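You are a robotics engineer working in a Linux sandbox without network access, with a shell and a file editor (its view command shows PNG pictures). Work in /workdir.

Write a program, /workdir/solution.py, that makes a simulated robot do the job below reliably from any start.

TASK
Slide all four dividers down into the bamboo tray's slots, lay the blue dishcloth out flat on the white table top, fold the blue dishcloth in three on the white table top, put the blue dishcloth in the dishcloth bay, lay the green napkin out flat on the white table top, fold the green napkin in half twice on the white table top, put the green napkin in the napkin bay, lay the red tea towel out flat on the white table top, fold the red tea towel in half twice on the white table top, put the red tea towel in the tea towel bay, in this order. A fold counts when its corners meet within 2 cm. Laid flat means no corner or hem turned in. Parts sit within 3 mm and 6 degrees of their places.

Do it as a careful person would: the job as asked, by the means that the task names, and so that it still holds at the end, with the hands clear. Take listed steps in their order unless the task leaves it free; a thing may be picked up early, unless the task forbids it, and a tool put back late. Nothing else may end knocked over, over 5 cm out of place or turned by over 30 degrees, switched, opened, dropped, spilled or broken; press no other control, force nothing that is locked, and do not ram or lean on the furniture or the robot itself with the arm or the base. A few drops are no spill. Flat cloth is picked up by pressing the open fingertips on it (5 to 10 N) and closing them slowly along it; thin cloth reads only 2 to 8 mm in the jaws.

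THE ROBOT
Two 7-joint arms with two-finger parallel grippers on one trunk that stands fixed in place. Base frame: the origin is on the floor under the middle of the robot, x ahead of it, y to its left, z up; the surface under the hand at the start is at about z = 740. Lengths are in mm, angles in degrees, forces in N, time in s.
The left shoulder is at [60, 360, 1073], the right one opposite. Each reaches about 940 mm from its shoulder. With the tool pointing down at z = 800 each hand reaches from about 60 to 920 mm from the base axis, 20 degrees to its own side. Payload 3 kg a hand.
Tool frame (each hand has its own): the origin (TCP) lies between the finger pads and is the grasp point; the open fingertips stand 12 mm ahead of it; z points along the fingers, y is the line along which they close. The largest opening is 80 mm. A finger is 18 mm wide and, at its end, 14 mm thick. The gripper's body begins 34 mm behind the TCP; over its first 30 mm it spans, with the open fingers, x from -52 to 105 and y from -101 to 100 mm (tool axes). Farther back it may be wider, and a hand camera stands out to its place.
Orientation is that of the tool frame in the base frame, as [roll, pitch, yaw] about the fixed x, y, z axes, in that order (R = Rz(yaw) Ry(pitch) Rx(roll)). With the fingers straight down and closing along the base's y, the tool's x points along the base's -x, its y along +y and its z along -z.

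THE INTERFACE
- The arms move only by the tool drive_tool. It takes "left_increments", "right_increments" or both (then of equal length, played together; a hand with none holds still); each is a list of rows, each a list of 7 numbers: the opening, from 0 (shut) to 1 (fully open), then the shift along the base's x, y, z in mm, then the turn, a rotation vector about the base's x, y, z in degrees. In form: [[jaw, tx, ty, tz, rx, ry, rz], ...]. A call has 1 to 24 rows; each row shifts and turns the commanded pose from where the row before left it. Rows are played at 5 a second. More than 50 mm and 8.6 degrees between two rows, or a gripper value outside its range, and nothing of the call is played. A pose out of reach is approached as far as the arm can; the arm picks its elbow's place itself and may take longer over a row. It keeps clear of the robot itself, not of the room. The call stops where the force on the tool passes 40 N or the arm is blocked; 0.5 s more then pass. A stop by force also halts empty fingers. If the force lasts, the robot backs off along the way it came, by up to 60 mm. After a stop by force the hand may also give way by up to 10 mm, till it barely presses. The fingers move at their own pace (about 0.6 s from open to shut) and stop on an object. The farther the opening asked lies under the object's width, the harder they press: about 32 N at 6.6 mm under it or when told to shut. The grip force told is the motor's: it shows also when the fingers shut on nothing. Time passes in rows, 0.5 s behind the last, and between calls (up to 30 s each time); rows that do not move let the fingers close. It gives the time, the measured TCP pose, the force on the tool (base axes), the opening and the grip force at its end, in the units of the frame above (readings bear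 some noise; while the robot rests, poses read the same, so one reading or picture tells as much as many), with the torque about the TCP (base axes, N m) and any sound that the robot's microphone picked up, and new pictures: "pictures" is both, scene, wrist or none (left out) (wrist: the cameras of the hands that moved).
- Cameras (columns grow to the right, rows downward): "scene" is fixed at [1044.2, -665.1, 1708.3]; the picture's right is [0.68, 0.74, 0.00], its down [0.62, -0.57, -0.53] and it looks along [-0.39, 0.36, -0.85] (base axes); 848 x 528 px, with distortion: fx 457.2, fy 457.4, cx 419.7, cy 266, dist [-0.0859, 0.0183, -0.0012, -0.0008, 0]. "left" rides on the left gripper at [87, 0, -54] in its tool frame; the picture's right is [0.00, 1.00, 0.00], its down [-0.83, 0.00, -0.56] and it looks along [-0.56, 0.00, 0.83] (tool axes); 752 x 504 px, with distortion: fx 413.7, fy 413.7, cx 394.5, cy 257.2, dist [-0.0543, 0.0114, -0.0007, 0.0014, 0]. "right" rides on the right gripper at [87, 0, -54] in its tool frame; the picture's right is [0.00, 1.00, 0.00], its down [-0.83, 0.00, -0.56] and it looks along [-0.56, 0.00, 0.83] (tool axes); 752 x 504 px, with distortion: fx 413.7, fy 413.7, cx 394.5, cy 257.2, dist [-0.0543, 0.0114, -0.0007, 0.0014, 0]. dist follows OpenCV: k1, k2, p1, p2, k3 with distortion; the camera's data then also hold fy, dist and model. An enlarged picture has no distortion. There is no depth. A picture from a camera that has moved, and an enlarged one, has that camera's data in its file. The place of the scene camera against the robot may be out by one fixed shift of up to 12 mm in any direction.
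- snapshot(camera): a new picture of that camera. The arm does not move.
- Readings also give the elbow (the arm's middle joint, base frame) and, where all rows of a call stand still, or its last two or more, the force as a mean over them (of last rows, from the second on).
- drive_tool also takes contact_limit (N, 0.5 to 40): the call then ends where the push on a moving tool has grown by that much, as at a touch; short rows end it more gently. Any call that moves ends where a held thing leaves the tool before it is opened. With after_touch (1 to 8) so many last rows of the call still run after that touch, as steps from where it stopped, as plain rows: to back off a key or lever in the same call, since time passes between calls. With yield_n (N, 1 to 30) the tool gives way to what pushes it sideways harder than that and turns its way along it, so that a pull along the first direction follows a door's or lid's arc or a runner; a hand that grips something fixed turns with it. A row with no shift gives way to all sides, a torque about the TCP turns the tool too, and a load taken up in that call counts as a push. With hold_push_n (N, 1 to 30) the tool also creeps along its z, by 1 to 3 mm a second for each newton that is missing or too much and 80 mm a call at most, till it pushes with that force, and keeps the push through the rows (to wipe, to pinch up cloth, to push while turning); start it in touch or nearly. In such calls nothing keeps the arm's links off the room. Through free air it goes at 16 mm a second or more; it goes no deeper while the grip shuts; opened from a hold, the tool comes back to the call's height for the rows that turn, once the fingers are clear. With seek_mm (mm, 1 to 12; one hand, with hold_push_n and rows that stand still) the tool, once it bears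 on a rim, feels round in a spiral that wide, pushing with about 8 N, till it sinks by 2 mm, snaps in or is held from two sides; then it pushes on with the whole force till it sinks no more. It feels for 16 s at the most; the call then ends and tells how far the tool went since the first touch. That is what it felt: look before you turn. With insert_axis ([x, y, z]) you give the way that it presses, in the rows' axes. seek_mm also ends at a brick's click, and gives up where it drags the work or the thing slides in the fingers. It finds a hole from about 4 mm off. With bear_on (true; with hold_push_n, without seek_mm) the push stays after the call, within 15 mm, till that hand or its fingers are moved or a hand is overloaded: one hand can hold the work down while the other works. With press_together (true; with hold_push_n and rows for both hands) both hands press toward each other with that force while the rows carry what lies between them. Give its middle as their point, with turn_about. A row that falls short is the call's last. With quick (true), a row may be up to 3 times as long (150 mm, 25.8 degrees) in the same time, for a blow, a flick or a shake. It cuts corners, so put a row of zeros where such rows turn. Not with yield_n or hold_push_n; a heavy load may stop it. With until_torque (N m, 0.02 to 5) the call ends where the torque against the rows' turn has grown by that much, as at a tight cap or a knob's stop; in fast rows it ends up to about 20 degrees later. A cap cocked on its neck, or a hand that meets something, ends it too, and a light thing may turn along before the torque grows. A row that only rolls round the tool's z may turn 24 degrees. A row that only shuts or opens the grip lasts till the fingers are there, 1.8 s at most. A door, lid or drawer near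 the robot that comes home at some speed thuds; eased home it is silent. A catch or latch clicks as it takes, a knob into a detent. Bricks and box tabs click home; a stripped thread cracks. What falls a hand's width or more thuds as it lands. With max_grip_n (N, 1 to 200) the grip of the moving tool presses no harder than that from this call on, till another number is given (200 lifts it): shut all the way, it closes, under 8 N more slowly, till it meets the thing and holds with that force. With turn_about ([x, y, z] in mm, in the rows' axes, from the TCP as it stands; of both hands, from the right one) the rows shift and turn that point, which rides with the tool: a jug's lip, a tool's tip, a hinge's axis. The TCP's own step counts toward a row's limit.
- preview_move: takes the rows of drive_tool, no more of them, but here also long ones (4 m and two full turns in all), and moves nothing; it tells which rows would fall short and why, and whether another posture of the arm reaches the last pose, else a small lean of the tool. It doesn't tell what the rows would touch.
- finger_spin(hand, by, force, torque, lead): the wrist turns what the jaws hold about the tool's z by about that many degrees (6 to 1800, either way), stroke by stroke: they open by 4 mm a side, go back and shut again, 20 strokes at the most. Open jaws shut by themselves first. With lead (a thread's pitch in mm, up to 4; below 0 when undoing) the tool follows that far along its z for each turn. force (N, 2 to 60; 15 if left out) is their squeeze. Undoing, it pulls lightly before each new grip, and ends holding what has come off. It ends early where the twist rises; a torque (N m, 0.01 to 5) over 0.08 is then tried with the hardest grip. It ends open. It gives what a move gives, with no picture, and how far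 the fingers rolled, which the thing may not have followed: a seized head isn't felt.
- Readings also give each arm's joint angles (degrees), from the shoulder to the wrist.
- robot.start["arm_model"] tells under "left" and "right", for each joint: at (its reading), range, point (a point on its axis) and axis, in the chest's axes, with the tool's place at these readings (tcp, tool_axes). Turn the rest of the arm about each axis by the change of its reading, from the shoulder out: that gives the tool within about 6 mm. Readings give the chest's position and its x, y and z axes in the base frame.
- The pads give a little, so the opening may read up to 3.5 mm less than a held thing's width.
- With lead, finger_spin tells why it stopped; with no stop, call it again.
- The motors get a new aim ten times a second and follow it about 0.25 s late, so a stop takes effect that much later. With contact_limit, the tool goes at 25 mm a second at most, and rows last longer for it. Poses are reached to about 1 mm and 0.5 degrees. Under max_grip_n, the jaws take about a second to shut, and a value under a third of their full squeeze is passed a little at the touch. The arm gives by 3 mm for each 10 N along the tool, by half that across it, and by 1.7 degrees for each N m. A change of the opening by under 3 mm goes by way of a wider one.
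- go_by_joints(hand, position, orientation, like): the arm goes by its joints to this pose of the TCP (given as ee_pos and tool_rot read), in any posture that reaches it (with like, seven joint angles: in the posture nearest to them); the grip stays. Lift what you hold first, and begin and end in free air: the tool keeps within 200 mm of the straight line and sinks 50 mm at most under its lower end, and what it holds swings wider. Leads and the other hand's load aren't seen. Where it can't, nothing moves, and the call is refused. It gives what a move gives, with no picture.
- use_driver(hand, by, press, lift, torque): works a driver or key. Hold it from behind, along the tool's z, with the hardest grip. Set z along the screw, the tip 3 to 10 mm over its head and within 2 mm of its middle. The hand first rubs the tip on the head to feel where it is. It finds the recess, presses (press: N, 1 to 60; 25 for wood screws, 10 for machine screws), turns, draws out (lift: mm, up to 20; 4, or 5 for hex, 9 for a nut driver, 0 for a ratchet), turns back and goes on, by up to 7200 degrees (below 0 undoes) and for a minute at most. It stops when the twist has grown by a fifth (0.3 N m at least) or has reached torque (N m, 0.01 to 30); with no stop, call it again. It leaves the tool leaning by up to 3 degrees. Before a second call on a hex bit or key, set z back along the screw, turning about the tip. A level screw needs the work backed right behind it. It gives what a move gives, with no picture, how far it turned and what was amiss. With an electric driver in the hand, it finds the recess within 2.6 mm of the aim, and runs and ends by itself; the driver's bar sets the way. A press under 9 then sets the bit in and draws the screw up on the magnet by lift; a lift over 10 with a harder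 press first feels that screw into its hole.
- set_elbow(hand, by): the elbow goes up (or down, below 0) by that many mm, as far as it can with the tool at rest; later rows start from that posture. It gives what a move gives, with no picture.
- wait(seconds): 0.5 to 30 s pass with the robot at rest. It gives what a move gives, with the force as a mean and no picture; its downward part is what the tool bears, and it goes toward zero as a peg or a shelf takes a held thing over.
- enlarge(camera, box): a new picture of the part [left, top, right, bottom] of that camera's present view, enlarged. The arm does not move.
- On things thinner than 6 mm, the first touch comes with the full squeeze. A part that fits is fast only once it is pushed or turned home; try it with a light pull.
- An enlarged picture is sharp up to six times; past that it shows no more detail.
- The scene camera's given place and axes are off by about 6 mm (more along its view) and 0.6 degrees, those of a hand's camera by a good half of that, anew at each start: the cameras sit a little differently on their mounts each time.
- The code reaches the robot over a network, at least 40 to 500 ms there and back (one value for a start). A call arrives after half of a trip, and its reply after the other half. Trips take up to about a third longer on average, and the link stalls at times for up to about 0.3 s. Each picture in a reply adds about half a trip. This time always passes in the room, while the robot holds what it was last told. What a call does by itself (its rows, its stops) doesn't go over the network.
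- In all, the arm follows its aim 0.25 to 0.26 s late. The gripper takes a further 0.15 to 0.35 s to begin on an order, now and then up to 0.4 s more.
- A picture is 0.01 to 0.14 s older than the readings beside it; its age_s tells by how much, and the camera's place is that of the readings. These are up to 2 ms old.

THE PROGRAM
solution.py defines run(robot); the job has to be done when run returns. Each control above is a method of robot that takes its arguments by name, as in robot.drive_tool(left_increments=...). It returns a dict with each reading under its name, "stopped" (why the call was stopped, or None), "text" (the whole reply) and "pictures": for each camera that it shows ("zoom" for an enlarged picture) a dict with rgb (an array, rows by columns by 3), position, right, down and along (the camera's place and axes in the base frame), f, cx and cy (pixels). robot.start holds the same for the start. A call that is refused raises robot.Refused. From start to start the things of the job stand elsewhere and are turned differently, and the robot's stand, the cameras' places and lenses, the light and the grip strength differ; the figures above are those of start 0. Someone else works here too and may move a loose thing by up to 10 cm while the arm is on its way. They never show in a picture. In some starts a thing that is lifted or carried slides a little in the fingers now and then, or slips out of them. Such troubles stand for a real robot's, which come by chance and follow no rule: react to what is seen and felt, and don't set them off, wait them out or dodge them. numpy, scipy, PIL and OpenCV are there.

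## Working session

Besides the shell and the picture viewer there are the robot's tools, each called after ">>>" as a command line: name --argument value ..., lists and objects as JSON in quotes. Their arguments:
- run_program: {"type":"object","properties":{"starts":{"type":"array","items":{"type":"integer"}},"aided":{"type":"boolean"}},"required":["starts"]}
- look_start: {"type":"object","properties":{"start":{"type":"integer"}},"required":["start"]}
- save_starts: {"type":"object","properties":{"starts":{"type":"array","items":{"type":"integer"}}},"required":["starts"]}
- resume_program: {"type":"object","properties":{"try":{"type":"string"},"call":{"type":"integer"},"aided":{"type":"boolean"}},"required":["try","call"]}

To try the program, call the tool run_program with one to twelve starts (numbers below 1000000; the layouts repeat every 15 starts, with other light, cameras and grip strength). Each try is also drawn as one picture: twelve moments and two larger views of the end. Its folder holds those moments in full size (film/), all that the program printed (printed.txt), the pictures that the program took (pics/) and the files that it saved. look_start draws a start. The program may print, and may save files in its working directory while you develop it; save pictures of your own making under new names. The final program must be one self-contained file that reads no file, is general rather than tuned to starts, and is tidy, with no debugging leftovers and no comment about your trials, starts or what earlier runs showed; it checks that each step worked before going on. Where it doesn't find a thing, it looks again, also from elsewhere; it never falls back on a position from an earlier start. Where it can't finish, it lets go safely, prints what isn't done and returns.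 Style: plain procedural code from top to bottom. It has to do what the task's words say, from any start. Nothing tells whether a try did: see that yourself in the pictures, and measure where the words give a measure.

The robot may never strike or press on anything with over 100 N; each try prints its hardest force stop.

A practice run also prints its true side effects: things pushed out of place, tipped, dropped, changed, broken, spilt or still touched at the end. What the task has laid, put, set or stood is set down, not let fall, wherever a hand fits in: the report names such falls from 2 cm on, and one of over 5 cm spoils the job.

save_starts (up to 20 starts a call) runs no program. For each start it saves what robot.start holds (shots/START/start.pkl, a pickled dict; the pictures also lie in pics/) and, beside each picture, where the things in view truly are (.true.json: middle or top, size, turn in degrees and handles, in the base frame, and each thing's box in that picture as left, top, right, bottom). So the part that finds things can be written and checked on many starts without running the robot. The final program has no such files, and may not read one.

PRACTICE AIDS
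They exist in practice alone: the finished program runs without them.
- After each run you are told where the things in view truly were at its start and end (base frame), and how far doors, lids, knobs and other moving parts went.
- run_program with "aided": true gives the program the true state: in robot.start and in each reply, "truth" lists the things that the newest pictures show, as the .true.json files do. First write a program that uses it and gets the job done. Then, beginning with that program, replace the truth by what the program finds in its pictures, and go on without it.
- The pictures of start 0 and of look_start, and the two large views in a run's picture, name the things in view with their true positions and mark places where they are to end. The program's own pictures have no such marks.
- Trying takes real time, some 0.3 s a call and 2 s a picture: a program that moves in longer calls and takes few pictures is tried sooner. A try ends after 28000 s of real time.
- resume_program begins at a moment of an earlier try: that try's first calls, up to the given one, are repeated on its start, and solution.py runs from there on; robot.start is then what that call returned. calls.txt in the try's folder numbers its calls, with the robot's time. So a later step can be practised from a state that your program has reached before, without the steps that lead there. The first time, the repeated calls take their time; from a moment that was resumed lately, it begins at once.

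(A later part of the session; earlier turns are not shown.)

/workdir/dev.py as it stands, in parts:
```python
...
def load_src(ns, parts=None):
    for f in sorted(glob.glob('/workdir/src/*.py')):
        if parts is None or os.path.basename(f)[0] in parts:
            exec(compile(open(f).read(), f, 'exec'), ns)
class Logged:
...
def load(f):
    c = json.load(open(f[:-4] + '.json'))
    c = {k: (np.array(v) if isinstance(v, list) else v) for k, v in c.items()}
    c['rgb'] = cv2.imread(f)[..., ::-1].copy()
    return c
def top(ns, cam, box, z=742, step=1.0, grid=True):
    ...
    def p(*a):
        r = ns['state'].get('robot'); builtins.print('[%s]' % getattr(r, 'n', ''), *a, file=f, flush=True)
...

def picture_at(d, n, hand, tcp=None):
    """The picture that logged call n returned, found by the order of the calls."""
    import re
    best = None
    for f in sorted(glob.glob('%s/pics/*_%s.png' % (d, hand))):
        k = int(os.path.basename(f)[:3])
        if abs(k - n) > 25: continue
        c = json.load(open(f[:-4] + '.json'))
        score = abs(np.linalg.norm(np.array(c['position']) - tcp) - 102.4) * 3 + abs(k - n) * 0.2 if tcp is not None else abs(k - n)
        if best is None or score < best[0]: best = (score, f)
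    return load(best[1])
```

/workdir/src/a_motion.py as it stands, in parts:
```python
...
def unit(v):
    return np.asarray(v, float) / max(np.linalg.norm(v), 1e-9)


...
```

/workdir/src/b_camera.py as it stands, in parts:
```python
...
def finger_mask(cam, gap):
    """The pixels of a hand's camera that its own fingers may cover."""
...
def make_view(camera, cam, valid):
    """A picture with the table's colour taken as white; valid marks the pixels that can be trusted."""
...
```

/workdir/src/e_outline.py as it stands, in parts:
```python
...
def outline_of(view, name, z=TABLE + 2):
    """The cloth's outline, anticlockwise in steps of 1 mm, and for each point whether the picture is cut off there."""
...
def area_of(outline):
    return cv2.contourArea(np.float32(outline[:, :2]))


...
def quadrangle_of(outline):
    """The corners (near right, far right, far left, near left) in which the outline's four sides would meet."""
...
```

```bash
cd /workdir; head -c 900 runs/038_start177/calls.txt; echo; cat runs/038_start177/pics/$(ls runs/038_start177/pics | grep json | sed -n 30p) | head -c 600; ls runs/038_start177/pics | grep png | tr '\n' ' '; grep -n "pictures\|snapshot\|enlarge" runs/038_start177/calls.log | cut -c1-60 | tr '\n' ';' | head -c 2500
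```

```text
1 1.6 s drive_tool
2 5.7 s drive_tool
3 8.7 s drive_tool
4 10.2 s drive_tool
5 11.8 s drive_tool
6 13.8 s drive_tool
7 15.6 s drive_tool
8 18.8 s drive_tool
9 21.3 s drive_tool
10 24.4 s drive_tool
11 28.5 s drive_tool
12 30.5 s drive_tool
13 33.4 s drive_tool
14 36.5 s drive_tool
15 40.1 s drive_tool
16 42.8 s drive_tool
17 45.1 s drive_tool
18 47.2 s drive_tool
19 50.3 s drive_tool
20 52.6 s drive_tool
21 55.8 s drive_tool
22 58.7 s drive_tool
23 60.5 s drive_tool
24 63.2 s drive_tool
25 64.9 s drive_tool
26 67.0 s drive_tool
27 73.4 s drive_tool
28 79.5 s drive_tool
29 83.2 s drive_tool
30 84.7 s drive_tool
31 87.1 s drive_tool
32 88.6 s drive_tool
33 90.2 s drive_tool
34 93.5 s drive_tool
35 97.6 s drive_tool
36 98.5 s drive_tool
37 100.2 s drive_tool
38 101.4 s drive_tool
39 103.8 s drive_tool
40 105.7 s drive_tool
41 107.7 s drive_tool
42 110.0 s drive_tool
43 111.7 s drive_tool
44
{"position": [1302.4, -401.2, 1666.1], "right": [0.2794, 0.9602, 0.0], "down": [0.752, -0.2188, -0.6218], "along": [-0.597, 0.1737, -0.7832], "f": 603.1, "cx": 419.7, "cy": 266.0, "fy": 603.4, "dist": [-0.0859, 0.0183, -0.0012, -0.0008, 0], "model": "radial", "age_s": 0.023}000_left.png 000_right.png 000_scene.png 001_left.png 001_right.png 002_right.png 004_right.png 005_right.png 006_right.png 008_right.png 009_right.png 010_right.png 024_right.png 028_right.png 033_left.png 035_left.png 036_left.png 041_left.png 041_right.png 042_left.png 042_right.png 054_left.png 054_right.png 056_left.png 056_right.png 070_left.png 070_right.png 085_left.png 085_right.png 099_scene.png 102_left.png 102_right.png 103_left.png 103_right.png 110_left.png 110_right.png 124_scene.png 127_left.png 127_right.png 134_left.png 134_right.png 146_scene.png 149_left.png 149_right.png 157_left.png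 157_right.png 169_scene.png 172_left.png 172_right.png 179_left.png 179_right.png 192_left.png 192_right.png 205_left.png 205_right.png 211_left.png 211_right.png 225_left.png 225_right.png 231_left.png 231_right.png 245_left.png 245_right.png 258_scene.png 261_left.png 261_right.png 1:1 real 6 sim 1.6 drive_tool rows 5 {'pictures': 'wrist', ';2:2 real 11 sim 5.7 drive_tool rows 14 {'pictures': 'wrist',;3:3 real 15 sim 8.7 drive_tool rows 7 {'pictures': 'wrist', ;4:4 real 18 sim 10.2 drive_tool rows 2 {'pictures': 'wrist',;5:5 real 21 sim 11.8 drive_tool rows 4 {'pictures': 'wrist',;6:6 real 25 sim 13.8 drive_tool rows 5 {'pictures': 'wrist',;7:7 real 28 sim 15.6 drive_tool rows 4 {'pictures': 'wrist',;8:8 real 32 sim 18.8 drive_tool rows 8 {'pictures': 'wrist',;17:17 real 68 sim 45.1 drive_tool rows 8 {'pictures': 'wrist;20:20 real 78 sim 52.6 drive_tool rows 8 {'pictures': 'wrist;24:24 real 93 sim 63.2 drive_tool rows 8 {'pictures': 'wrist;25:25 real 96 sim 64.9 drive_tool rows 4 {'pictures': 'wrist;26:26 real 99 sim 67.0 drive_tool rows 5 {'pictures': 'wrist;29:29 real 136 sim 83.2 drive_tool rows 15 {'pictures': 'wri;30:30 real 139 sim 84.7 drive_tool rows 1 {'pictures': 'wris;39:39 real 212 sim 103.8 drive_tool rows 4 {'pictures': 'wri;40:40 real 216 sim 105.7 drive_tool rows 3 {'pictures': 'wri;50:50 real 319 sim 137.4 drive_tool rows 2 {'pictures': 'wri;62:62 real 415 sim 165.0 drive_tool rows 11 {'pictures': 'wr;73:73 real 500 sim None snapshot rows 0 {'camera': 'scene'};76:76 real 514 sim 199.8 drive_tool rows 8 {'pictures': 'wri;77:77 real 518 sim 202.2 drive_tool rows 2 {'pictures': 'wri;83:83 real 551 sim 217.1 drive_tool rows 10 {'pictures': 'wr;94:94 real 647 sim None snapshot rows 0 {'camera': 'scene'};97:97 real 662 sim 252.1 drive_tool rows 8 {'pictures':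 'wri;103:103 real 693 sim 266.6 drive_tool rows 10 {'pictures': ';114:114 real 781 sim None snapshot rows 0 {'camera': 'scene';117:117 real 795 sim 300.5 drive_tool rows 8 {'pictures': 'w;124:124 real 827 sim 317.1 drive_tool rows 10 {'pictures': ';135:135 real 918 sim None snapshot rows 0 {'camera': 'scene';138:138 real 932 sim 354.2 drive_tool rows 8 {'pictures': 'w;145:145 real 958 sim 369.3 drive_tool rows 10 {'pictures': ';156:156 real 1041 sim 399.2 drive_tool rows 2 {'pictures': ';168:168 real 1124 sim 425.9 drive_tool rows 14 {'pictures': ;173:173 real 1206 sim 446.4 drive_tool rows 2 {'pictures': ';186:186 real 1317 sim 475.0 drive_tool rows 11 {'pictures': ;191:191 real 1382 sim 495.5 drive_tool rows 2 {'pictures': ';204:204 real 1462 sim 523.6 drive_tool rows 14 {'pictures': ;216:216 real 1536 sim None snapshot rows 0 {'camera': 'scene;219:219 real 1548 sim 556.1 drive_tool rows 8 {'pictures': ';
```

```bash
cd /workdir; python3 - <<'E'
import re
t=open('dev.py').read(); i=t.index('def picture_at')
t=t[:i]+'''def picture_at(d, n):
    """The pictures that logged call n returned, found by the order of the calls."""
    calls = [int(l.split()[0]) for l in open(d + '/calls.log') if "'pictures'" in l or ' snapshot ' in l or ' enlarge ' in l]
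    numbers = sorted({int(os.path.basename(f)[:3]) for f in glob.glob(d + '/pics/*.png')})[1:]
    k = numbers[max(i for i, c in enumerate(calls) if c <= n)]
    return [load(f) for f in glob.glob('%s/pics/%03d_*.png' % (d, k))]
'''
open('dev.py','w').write(t)
E
cat > tmp/de.py <<'E'
import sys,glob,re; sys.path.insert(0,'/workdir')
import dev; dev.load_src(globals())
ims=[]
for run in sys.argv[1:]:
  for d in sorted(glob.glob('runs/%s_start*'%run)):
    try: L=open(d+'/notes.txt').read().split('\n')
    except: continue
    for i,l in enumerate(L):
        m=re.search(r'\[(\d+) \d+\] shot (\d+) take \d+ (0\.9[7-9]|1\.0)\S* area (\d+)',l)
        if not m: continue
        state.update(edge=460., filled=[],white={},tray=np.array([752,-555,740,0,0,0.])); state['way round']=1
        try: cams=dev.picture_at(d,int(m[1]))
        except Exception as e: print(d,e); continue
        cam=min(cams,key=lambda c:c['along'][2]); name='red tea towel' if int(m[4])>80000 else 'green napkin'
        v=make_view('x',cam,~finger_mask(cam,80)); o,c=outline_of(v,name)
        if o is None or area_of(o)<55000: continue
        q=quadrangle_of(o); dd=np.linalg.norm(o[:,None]-q,axis=2).min(0); p=q[dd.argmax()]; p=p+20*unit(q.mean(0)-p)
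        im=dev.top(globals(),cam,(p[0]-40,p[0]+40,p[1]-40,p[1]+40),742,0.25,False)[:320,:320]
        im=np.uint8(np.clip(im*(200/np.percentile(im,90)),0,255))
        cv2.putText(im,'%s #%s %.0f'%(d[-3:],m[2],dd.max()),(5,20),0,0.6,(255,0,0),2); ims.append(im)
while len(ims)%5: ims.append(ims[0]*0)
cv2.imwrite('tmp/m.png',np.vstack([np.hstack(ims[i:i+5]) for i in range(0,len(ims),5)]))
E
python3 tmp/de.py 034 036 037 038
```

```text
runs/034_start132 list index out of range
runs/034_start134 list index out of range
runs/034_start142 list index out of range
runs/034_start143 list index out of range
runs/034_start143 list index out of range
runs/036_start149 list index out of range
runs/036_start149 list index out of range
runs/036_start151 list index out of range
runs/036_start151 list index out of range
runs/036_start153 list index out of range
runs/036_start153 list index out of range
```

View /workdir/tmp/m.png

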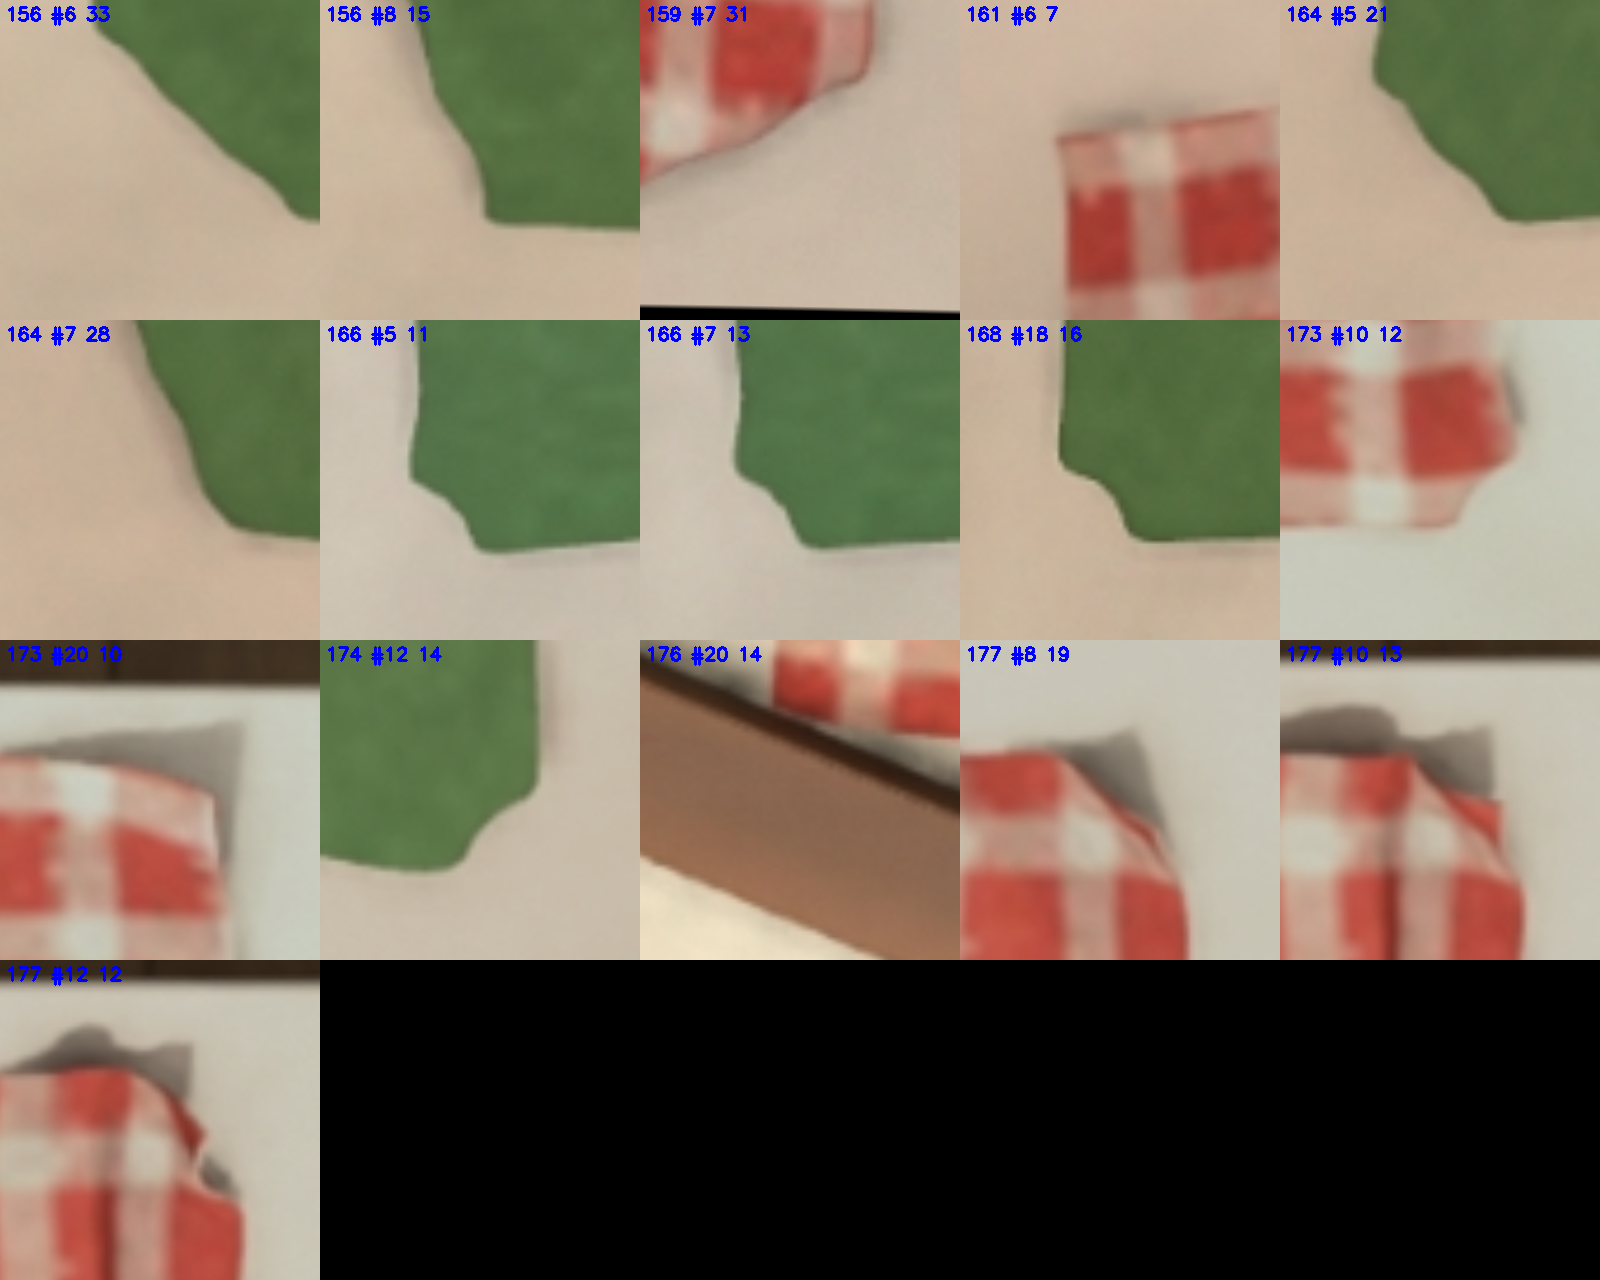

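```bash
cd /workdir; cat > tmp/de2.py <<'E'
import sys,glob,re; sys.path.insert(0,'/workdir')
import dev; dev.load_src(globals())
ims=[]
def get(d,n,name):
    state.update(edge=460., filled=[],white={},tray=np.array([752,-555,740,0,0,0.])); state['way round']=1
    cam=min(dev.picture_at(d,n),key=lambda c:c['along'][2])
    v=make_view('x',cam,~finger_mask(cam,80)); o,c=outline_of(v,name); q=quadrangle_of(o)
    return cam,o,q,np.linalg.norm(o[:,None]-q,axis=2).min(0)
for run in sys.argv[1:]:
  for d in sorted(glob.glob('runs/%s_start*'%run)):
    L=[l for l in open(d+'/notes.txt').read().split('\n') if ' shot ' in l or 'CLOTH' in l]
    for l,k in zip(L,L[1:]):
        if 'CLOTH' in l: name=l.split('CLOTH ')[1]
        if ' draw ' not in l or 'shot' not in k: continue
        a,b=get(d,int(l[1:].split()[0]),name),get(d,int(k[1:].split()[0]),name)
        print(d[-3:],name[:3],np.round(a[3][1:3]),np.round(b[3][1:3]))
        for j in (1,2):
            if 8<b[3][j]<29:
                for cam,o,q,dd in (a,b):
                    p=q[j]+20*unit(q.mean(0)-q[j])
                    im=dev.top(globals(),cam,(p[0]-50,p[0]+50,p[1]-50,p[1]+50),742,0.5,False)[:200,:200]
                    im=np.uint8(np.clip(im*(200/np.percentile(im,90)),0,255))
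                    cv2.putText(im,'%s %s %.0f'%(d[-3:],'before' if cam is a[0] else 'after',dd[j]),(5,20),0,0.6,(255,0,0),2); ims.append(im)
while len(ims)%8: ims.append(ims[0]*0)
cv2.imwrite('tmp/m.png',np.vstack([np.hstack(ims[i:i+8]) for i in range(0,len(ims),8)]))
E
python3 tmp/de2.py 037 038 | paste - - -
```

```text
156 gre [34. 12.] [33.  5.]	156 gre [2. 3.] [15.  2.]	157 red [2. 3.] [4. 0.]
157 red [4. 0.] [1. 1.]	159 red [ 8. 34.] [ 5. 31.]	159 red [15. 33.] [35.  3.]
160 gre [0. 5.] [0. 6.]	161 red [ 2. 14.] [2. 1.]	161 red [ 3. 19.] [ 2. 11.]
163 red [4. 2.] [2. 0.]	163 red [2. 0.] [1. 2.]	164 gre [27.  5.] [21.  1.]
164 gre [19.  6.] [28.  1.]	164 gre [20.  7.] [28.  2.]	166 gre [14.  4.] [11.  1.]
166 gre [13.  4.] [13.  3.]	166 gre [3. 3.] [1. 2.]	168 gre [ 7. 12.] [2. 9.]
168 gre [ 1. 12.] [ 0. 10.]	168 gre [ 1. 19.] [ 1. 16.]	168 gre [4. 2.] [6. 1.]
168 gre [2. 2.] [3. 0.]	168 gre [2. 1.] [2. 3.]	168 gre [17.  5.] [16.  2.]
169 red [12.  7.] [1. 5.]	169 gre [20. 14.] [24.  5.]	169 gre [5. 3.] [1. 2.]
170 gre [13.  2.] [1. 2.]	170 gre [1. 0.] [1. 0.]	170 red [32. 11.] [33.  4.]
170 red [6. 4.] [4. 1.]	171 red [20.  3.] [21.  3.]	171 red [21.  3.] [20.  4.]
171 red [ 7. 25.] [ 1. 25.]	171 red [ 3. 19.] [ 1. 22.]	171 red [3. 4.] [1. 4.]
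172 gre [26.  5.] [23.  6.]	172 gre [23.  2.] [23.  5.]	173 red [11. 17.] [ 2. 12.]
173 red [4. 5.] [3. 1.]	173 red [3. 1.] [1. 2.]	173 red [2. 0.] [1. 2.]
173 red [5. 2.] [1. 1.]	173 red [ 4. 16.] [1. 1.]	174 gre [1. 7.] [0. 0.]
174 gre [ 1. 23.] [ 0. 33.]	174 gre [ 1. 40.] [ 1. 42.]	174 gre [ 4. 15.] [ 0. 14.]
174 gre [5. 7.] [2. 4.]	175 red [3. 7.] [1. 4.]	175 gre [11.  3.] [2. 5.]
176 gre [5. 3.] [0. 3.]	176 red [12.  4.] [7. 2.]	176 red [7. 2.] [5. 0.]
176 red [5. 0.] [14.  1.]	177 red [6. 6.] [7. 1.]	177 red [6. 1.] [6. 2.]
177 red [ 8. 12.] [6. 2.]	177 red [ 7. 10.] [5. 2.]	178 gre [2. 7.] [1. 3.]
179 red [15. 26.] [1. 4.]		
```

View /workdir/tmp/m.png

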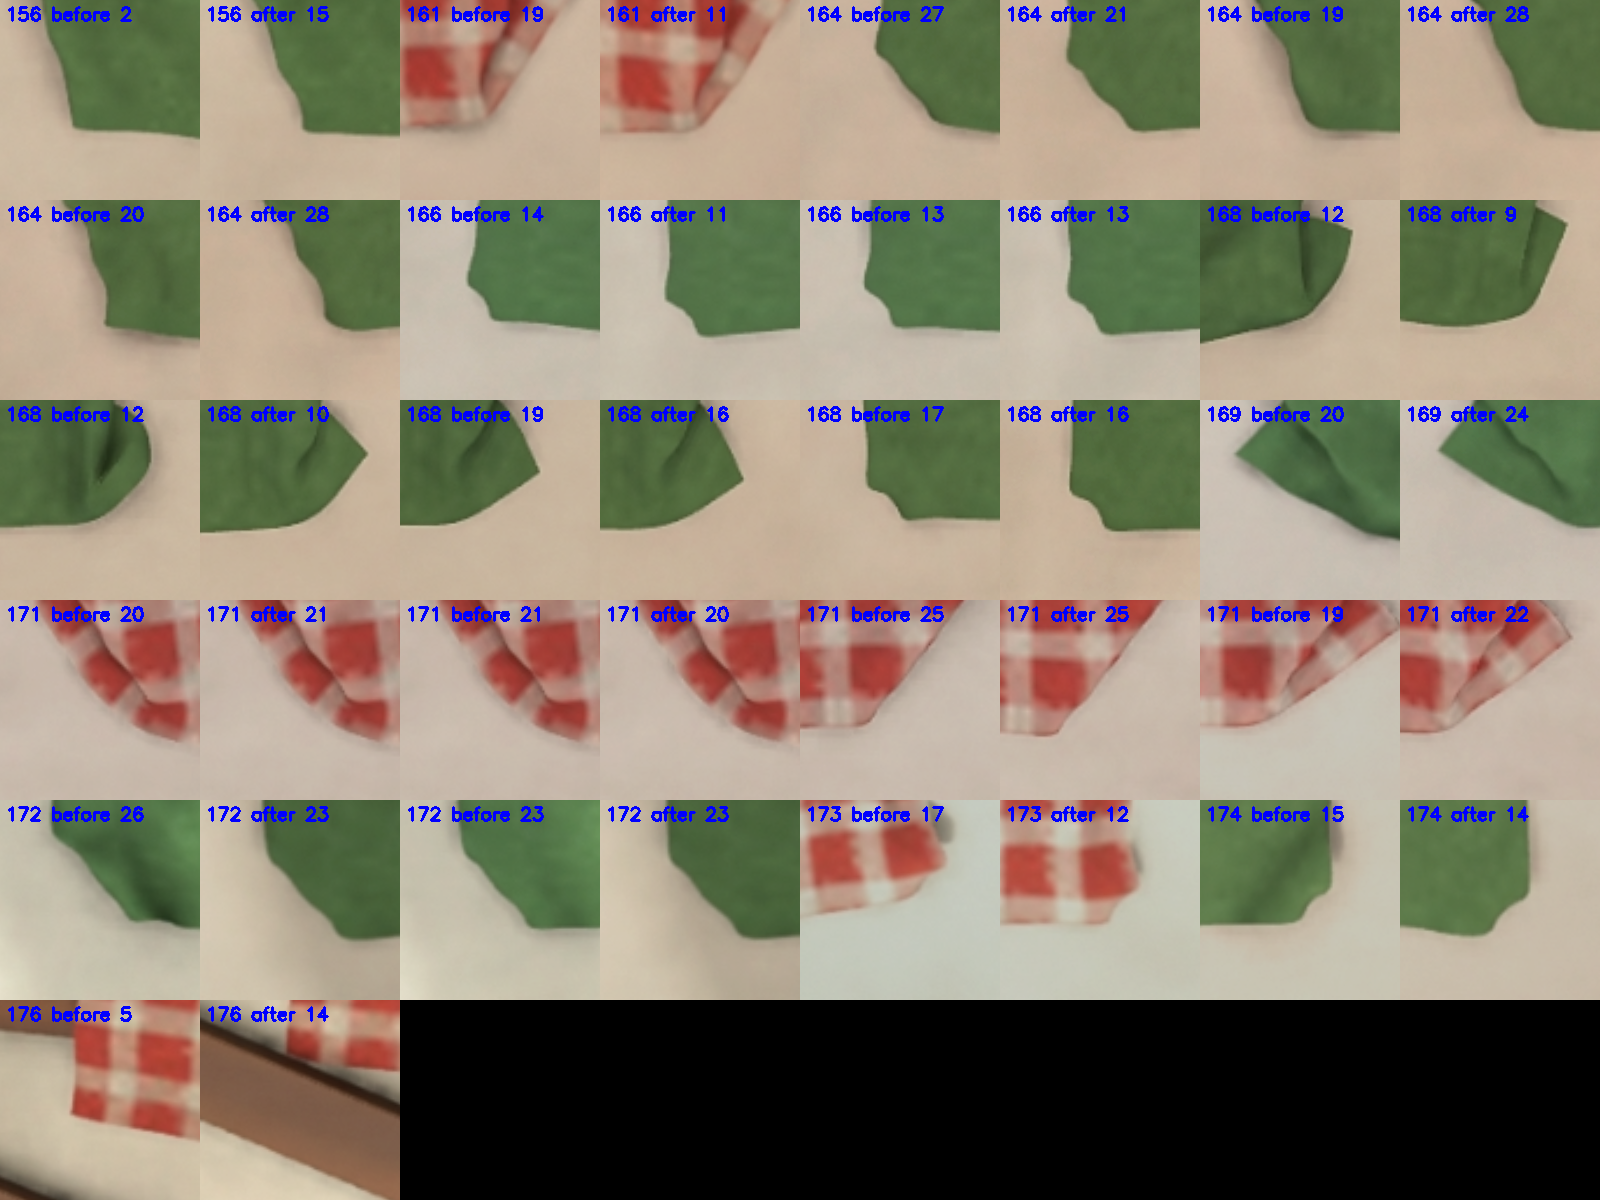

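```bash
cd /workdir; for f in runs/037_start*/notes.txt runs/038_start*/notes.txt; do grep -A12 "flat > folded once" $f | grep -v "watch" | grep "pinch\|ridge\|folded once" | cut -c1-200 | sed "s|^|${f:14:3} |"; done
```

```text
163 [102 258] shot 8 flat > folded once area 49428 at [664.2  52. ] [377.5 131.5 368.8 132.6] [7.  6.9]
163 [107 268] pinch {'left': [50, 755.3, 3.4]}
163 [118 289] ridge 60 [3.4, 4.1] [-0.  -0.2 60.2] [ 0.1 -0.7  9. ] None
163 [127 309] shot 9 folded once > folded area 24319 at [680.9  49. ] [194.8 119.4 188.1 134.5] [13.6  7.2]
166 [124 377] shot 10 flat > folded once area 33319 at [650.7 -38.2] [138.1 258.6 125.2 252.1] [8.6 8.5]
166 [133 401] shot 11 folded once > folded once area 34253 at [639.1 -41. ] [143.8 248.2 128.7 260.4] [ 9.2 12.4]
166 [150 445] shot 12 folded once > crumpled area 21391 at [603.  -35.8] [122.6 152.8 146.1 170.4] [16.2 17.7]
169 [107 266] shot 8 flat > folded once area 47538 at [659.   56.4] [383.  127.5 368.4 129.9] [ 9.6 14.8]
169 [112 276] pinch {'left': [50, 755.1, 2.0]}
169 [121 287] ridge 60 [2.0, 3.6] [-0.1  0.7 59.9] [ 0.1  2.  10.8] None
169 [129 307] shot 9 folded once > crumpled area 26733 at [653.7  41.5] [229.4 134.4 174.9 150.8] [25.7 37.7]
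169 [138 327] pinch {'left': [70, 756.6, 3.3]}
169 [147 348] pinch {'left': [60, 752.3, 2.4]}
169 [156 378] pinch {'right': [60, 753.6, 2.4]}
169 [234 543] shot 19 flat > folded once area 31421 at [642.8  55.6] [124.6 255.8 123.  252.3] [5.5 4.4]
169 [239 557] pinch {'left': [50, 754.8, 2.8]}
169 [248 568] ridge 60 [2.8, 2.7] [ 0.8 -1.4 60.7] [-0.5  1.   9.2] None
169 [256 587] shot 20 folded once > crumpled area 13308 at [702.8  57.3] [130.  127.9 125.5  92.5] [8.  6.5]
170 [109 277] shot 9 flat > folded once area 30774 at [640.5  55.2] [249.2 122.2 249.5 123.5] [5.2 1.4]
170 [114 288] pinch {'left': [50, 754.7, 3.0]}
170 [123 298] ridge 48 [3.0, 3.0] [-1.3  0.9 48.4] [ 2.5  1.9 10.1] None
170 [131 317] shot 10 folded once > folded area 15254 at [696.1  49.1] [130.2 119.7 125.8 117.8] [5.5 2.2]
170 [139 335] pinch {'left': [70, 756.2, 4.8]}
170 [146 358] pinch {'left': [60, 755.4, 5.3]}
170 [157 394] pinch {'right': [60, 752.4, 2.7]}
170 [216 532] shot 18 flat > folded once area 47658 at [663.4  55.1] [129.3 370.6 128.7 371.3] [5.  7.9]
170 [221 546] pinch {'left': [50, 755.1, 3.5]}
170 [230 562] ridge 48 [3.5, 4.7] [ 0.8  0.6 48.1] [ 2.6 -1.3  9.7] None
170 [238 582] shot 19 folded once > crumpled area 21928 at [671.8  38.3] [186.9 110.6 179.4 127.4] [19.3 10.8]
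171 [202 483] shot 18 flat > folded once area 48961 at [664.9  60.1] [133.1 373.9 129.4 377.2] [10.3 10. ]
171 [208 495] pinch {'left': [50, 755.3, 4.1]}
171 [217 509] ridge 48 [3.9, 4.6] [-0.1 -0.4 48. ] [0.5 1.  7.8] None
171 [225 529] shot 19 folded once > crumpled area 25796 at [672.   36.9] [193.6 125.9 188.2 148.7] [ 8.6 12.2]
174 [173 450] shot 15 flat > folded once area 29992 at [640.3  59.5] [120.6 249.8 119.8 250.1] [5.7 5.2]
174 [178 464] pinch {'left': [50, 754.9, 0.1]}
174 [181 470] shot 16 folded once > folded once area 30103 at [633.1  55.7] [125.8 249.2 121.2 240.8] [5.7 5.6]
174 [186 480] pinch {'left': [57, 755.1, 2.8]}
174 [195 498] ridge 48 [3.1, 3.0] [-1.6  0.8 48.4] [-3.   0.5 10.4] None
174 [203 518] shot 17 folded once > crumpled area 15714 at [698.9  54.6] [146.3 109.6 124.5 133.2] [15.9 15.2]
175 [108 269] shot 8 flat > folded once area 47491 at [664.7  56.2] [372.8 125.7 370.7 130.7] [4.4 5.9]
175 [113 284] pinch {'left': [50, 755.2, 5.7]}
175 [122 300] ridge 48 [3.7, 4.7] [-0.2 -0.2 46.8] [ 0.4  0.2 10.2] None
175 [130 321] shot 9 folded once > folded area 24274 at [670.3  43.2] [186.9 127.5 186.2 136.7] [ 8.4 12. ]
175 [139 346] pinch {'left': [70, 756.3, 4.3]}
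175 [146 367] pinch {'left': [60, 754.2, 2.0]}
175 [155 396] pinch {'right': [60, 752.3, 1.8]}
175 [194 483] shot 15 flat > folded once area 29722 at [649.5  55.4] [253.1 110.8 251.3 123.8] [8.3 8.9]
175 [199 494] pinch {'left': [50, 755.1, 2.4]}
175 [208 517] ridge 48 [2.1, 3.0] [-1.1 -0.4 47.3] [ 0.2 -1.8  8.9] None
175 [216 536] shot 16 folded once > crumpled area 17067 at [682.4  50.3] [170.  122.9 117.4 128.5] [19.2 23.8]
178 [203 542] shot 19 flat > folded once area 31554 at [640.4  56.8] [124.6 253.5 127.7 251.8] [ 9.7 14. ]
178 [208 557] pinch {'left': [50, 754.7, 4.5]}
178 [217 570] ridge 48 [4.6, 3.4] [-0.6 -0.  48.2] [ 0.7 -0.4  8.8] None
178 [226 591] shot 20 folded once > crumpled area 16153 at [679.2  50.9] [129.1 111.  130.8 146.2] [ 8.1 12.8]
179 [88 230] shot 7 flat > folded once area 48286 at [665.1  51.4] [123.4 376.3 135.7 371.2] [6.1 5.3]
179 [93 246] pinch {'left': [50, 755.1, 4.1]}
179 [102 263] ridge 48 [3.8, 4.4] [ 1.   0.2 48.6] [-0.2  1.2 11.4] None
179 [110 284] shot 8 folded once > crumpled area 24340 at [674.9  42.4] [199.3 127.3 181.6 131.7] [7.3 9.6]
179 [119 310] pinch {'left': [70, 757.7, 4.7]}
179 [127 338] pinch {'left': [60, 752.0, 2.0]}
179 [136 370] pinch {'right': [60, 753.5, 2.6]}
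```

```bash
cd /workdir; cat > tmp/f2.py <<'E'
"""Per second fold: the strip, the wrist pictures and the result."""
import sys,glob,re,cv2,numpy as np,os
rows=[]
for d in sorted(glob.glob('runs/%s_start*'%sys.argv[1])):
    L=open(d+'/notes.txt').read().split('\n')
    for l in L:
        m=re.search(r'shot (\d+) folded once > (.*?) area',l)
        if not m: continue
        n=int(m[1]); a,b=d+'/f%02d.png'%(n-1),d+'/f%02d.png'%n
        ws=[w for w in sorted(glob.glob(d+'/w*.png')) if os.path.getmtime(a)<os.path.getmtime(w)<os.path.getmtime(b)]
        c=d+'/c%02dt.png'%n
        fs=[a]+(ws[-3:] if len(ws)>2 else [None]*3)+[c if os.path.exists(c) else b]
        ims=[cv2.resize(cv2.imread(f),(w,260),interpolation=cv2.INTER_AREA) if f else np.zeros((260,w,3),np.uint8) for f,w in zip(fs,(260,320,320,320,390))]
        cv2.putText(ims[-1],d[-3:]+' '+m[2],(5,20),0,0.6,(255,0,0),2)
        rows.append(np.hstack(ims))
o=int(sys.argv[2]) if len(sys.argv)>2 else 0
print(len(rows)); cv2.imwrite('tmp/m.png',np.vstack(rows[o:o+6]))
E
python3 tmp/f2.py 038 0; cp tmp/m.png tmp/m1.png; python3 tmp/f2.py 038 6
```

```text
11
11
```

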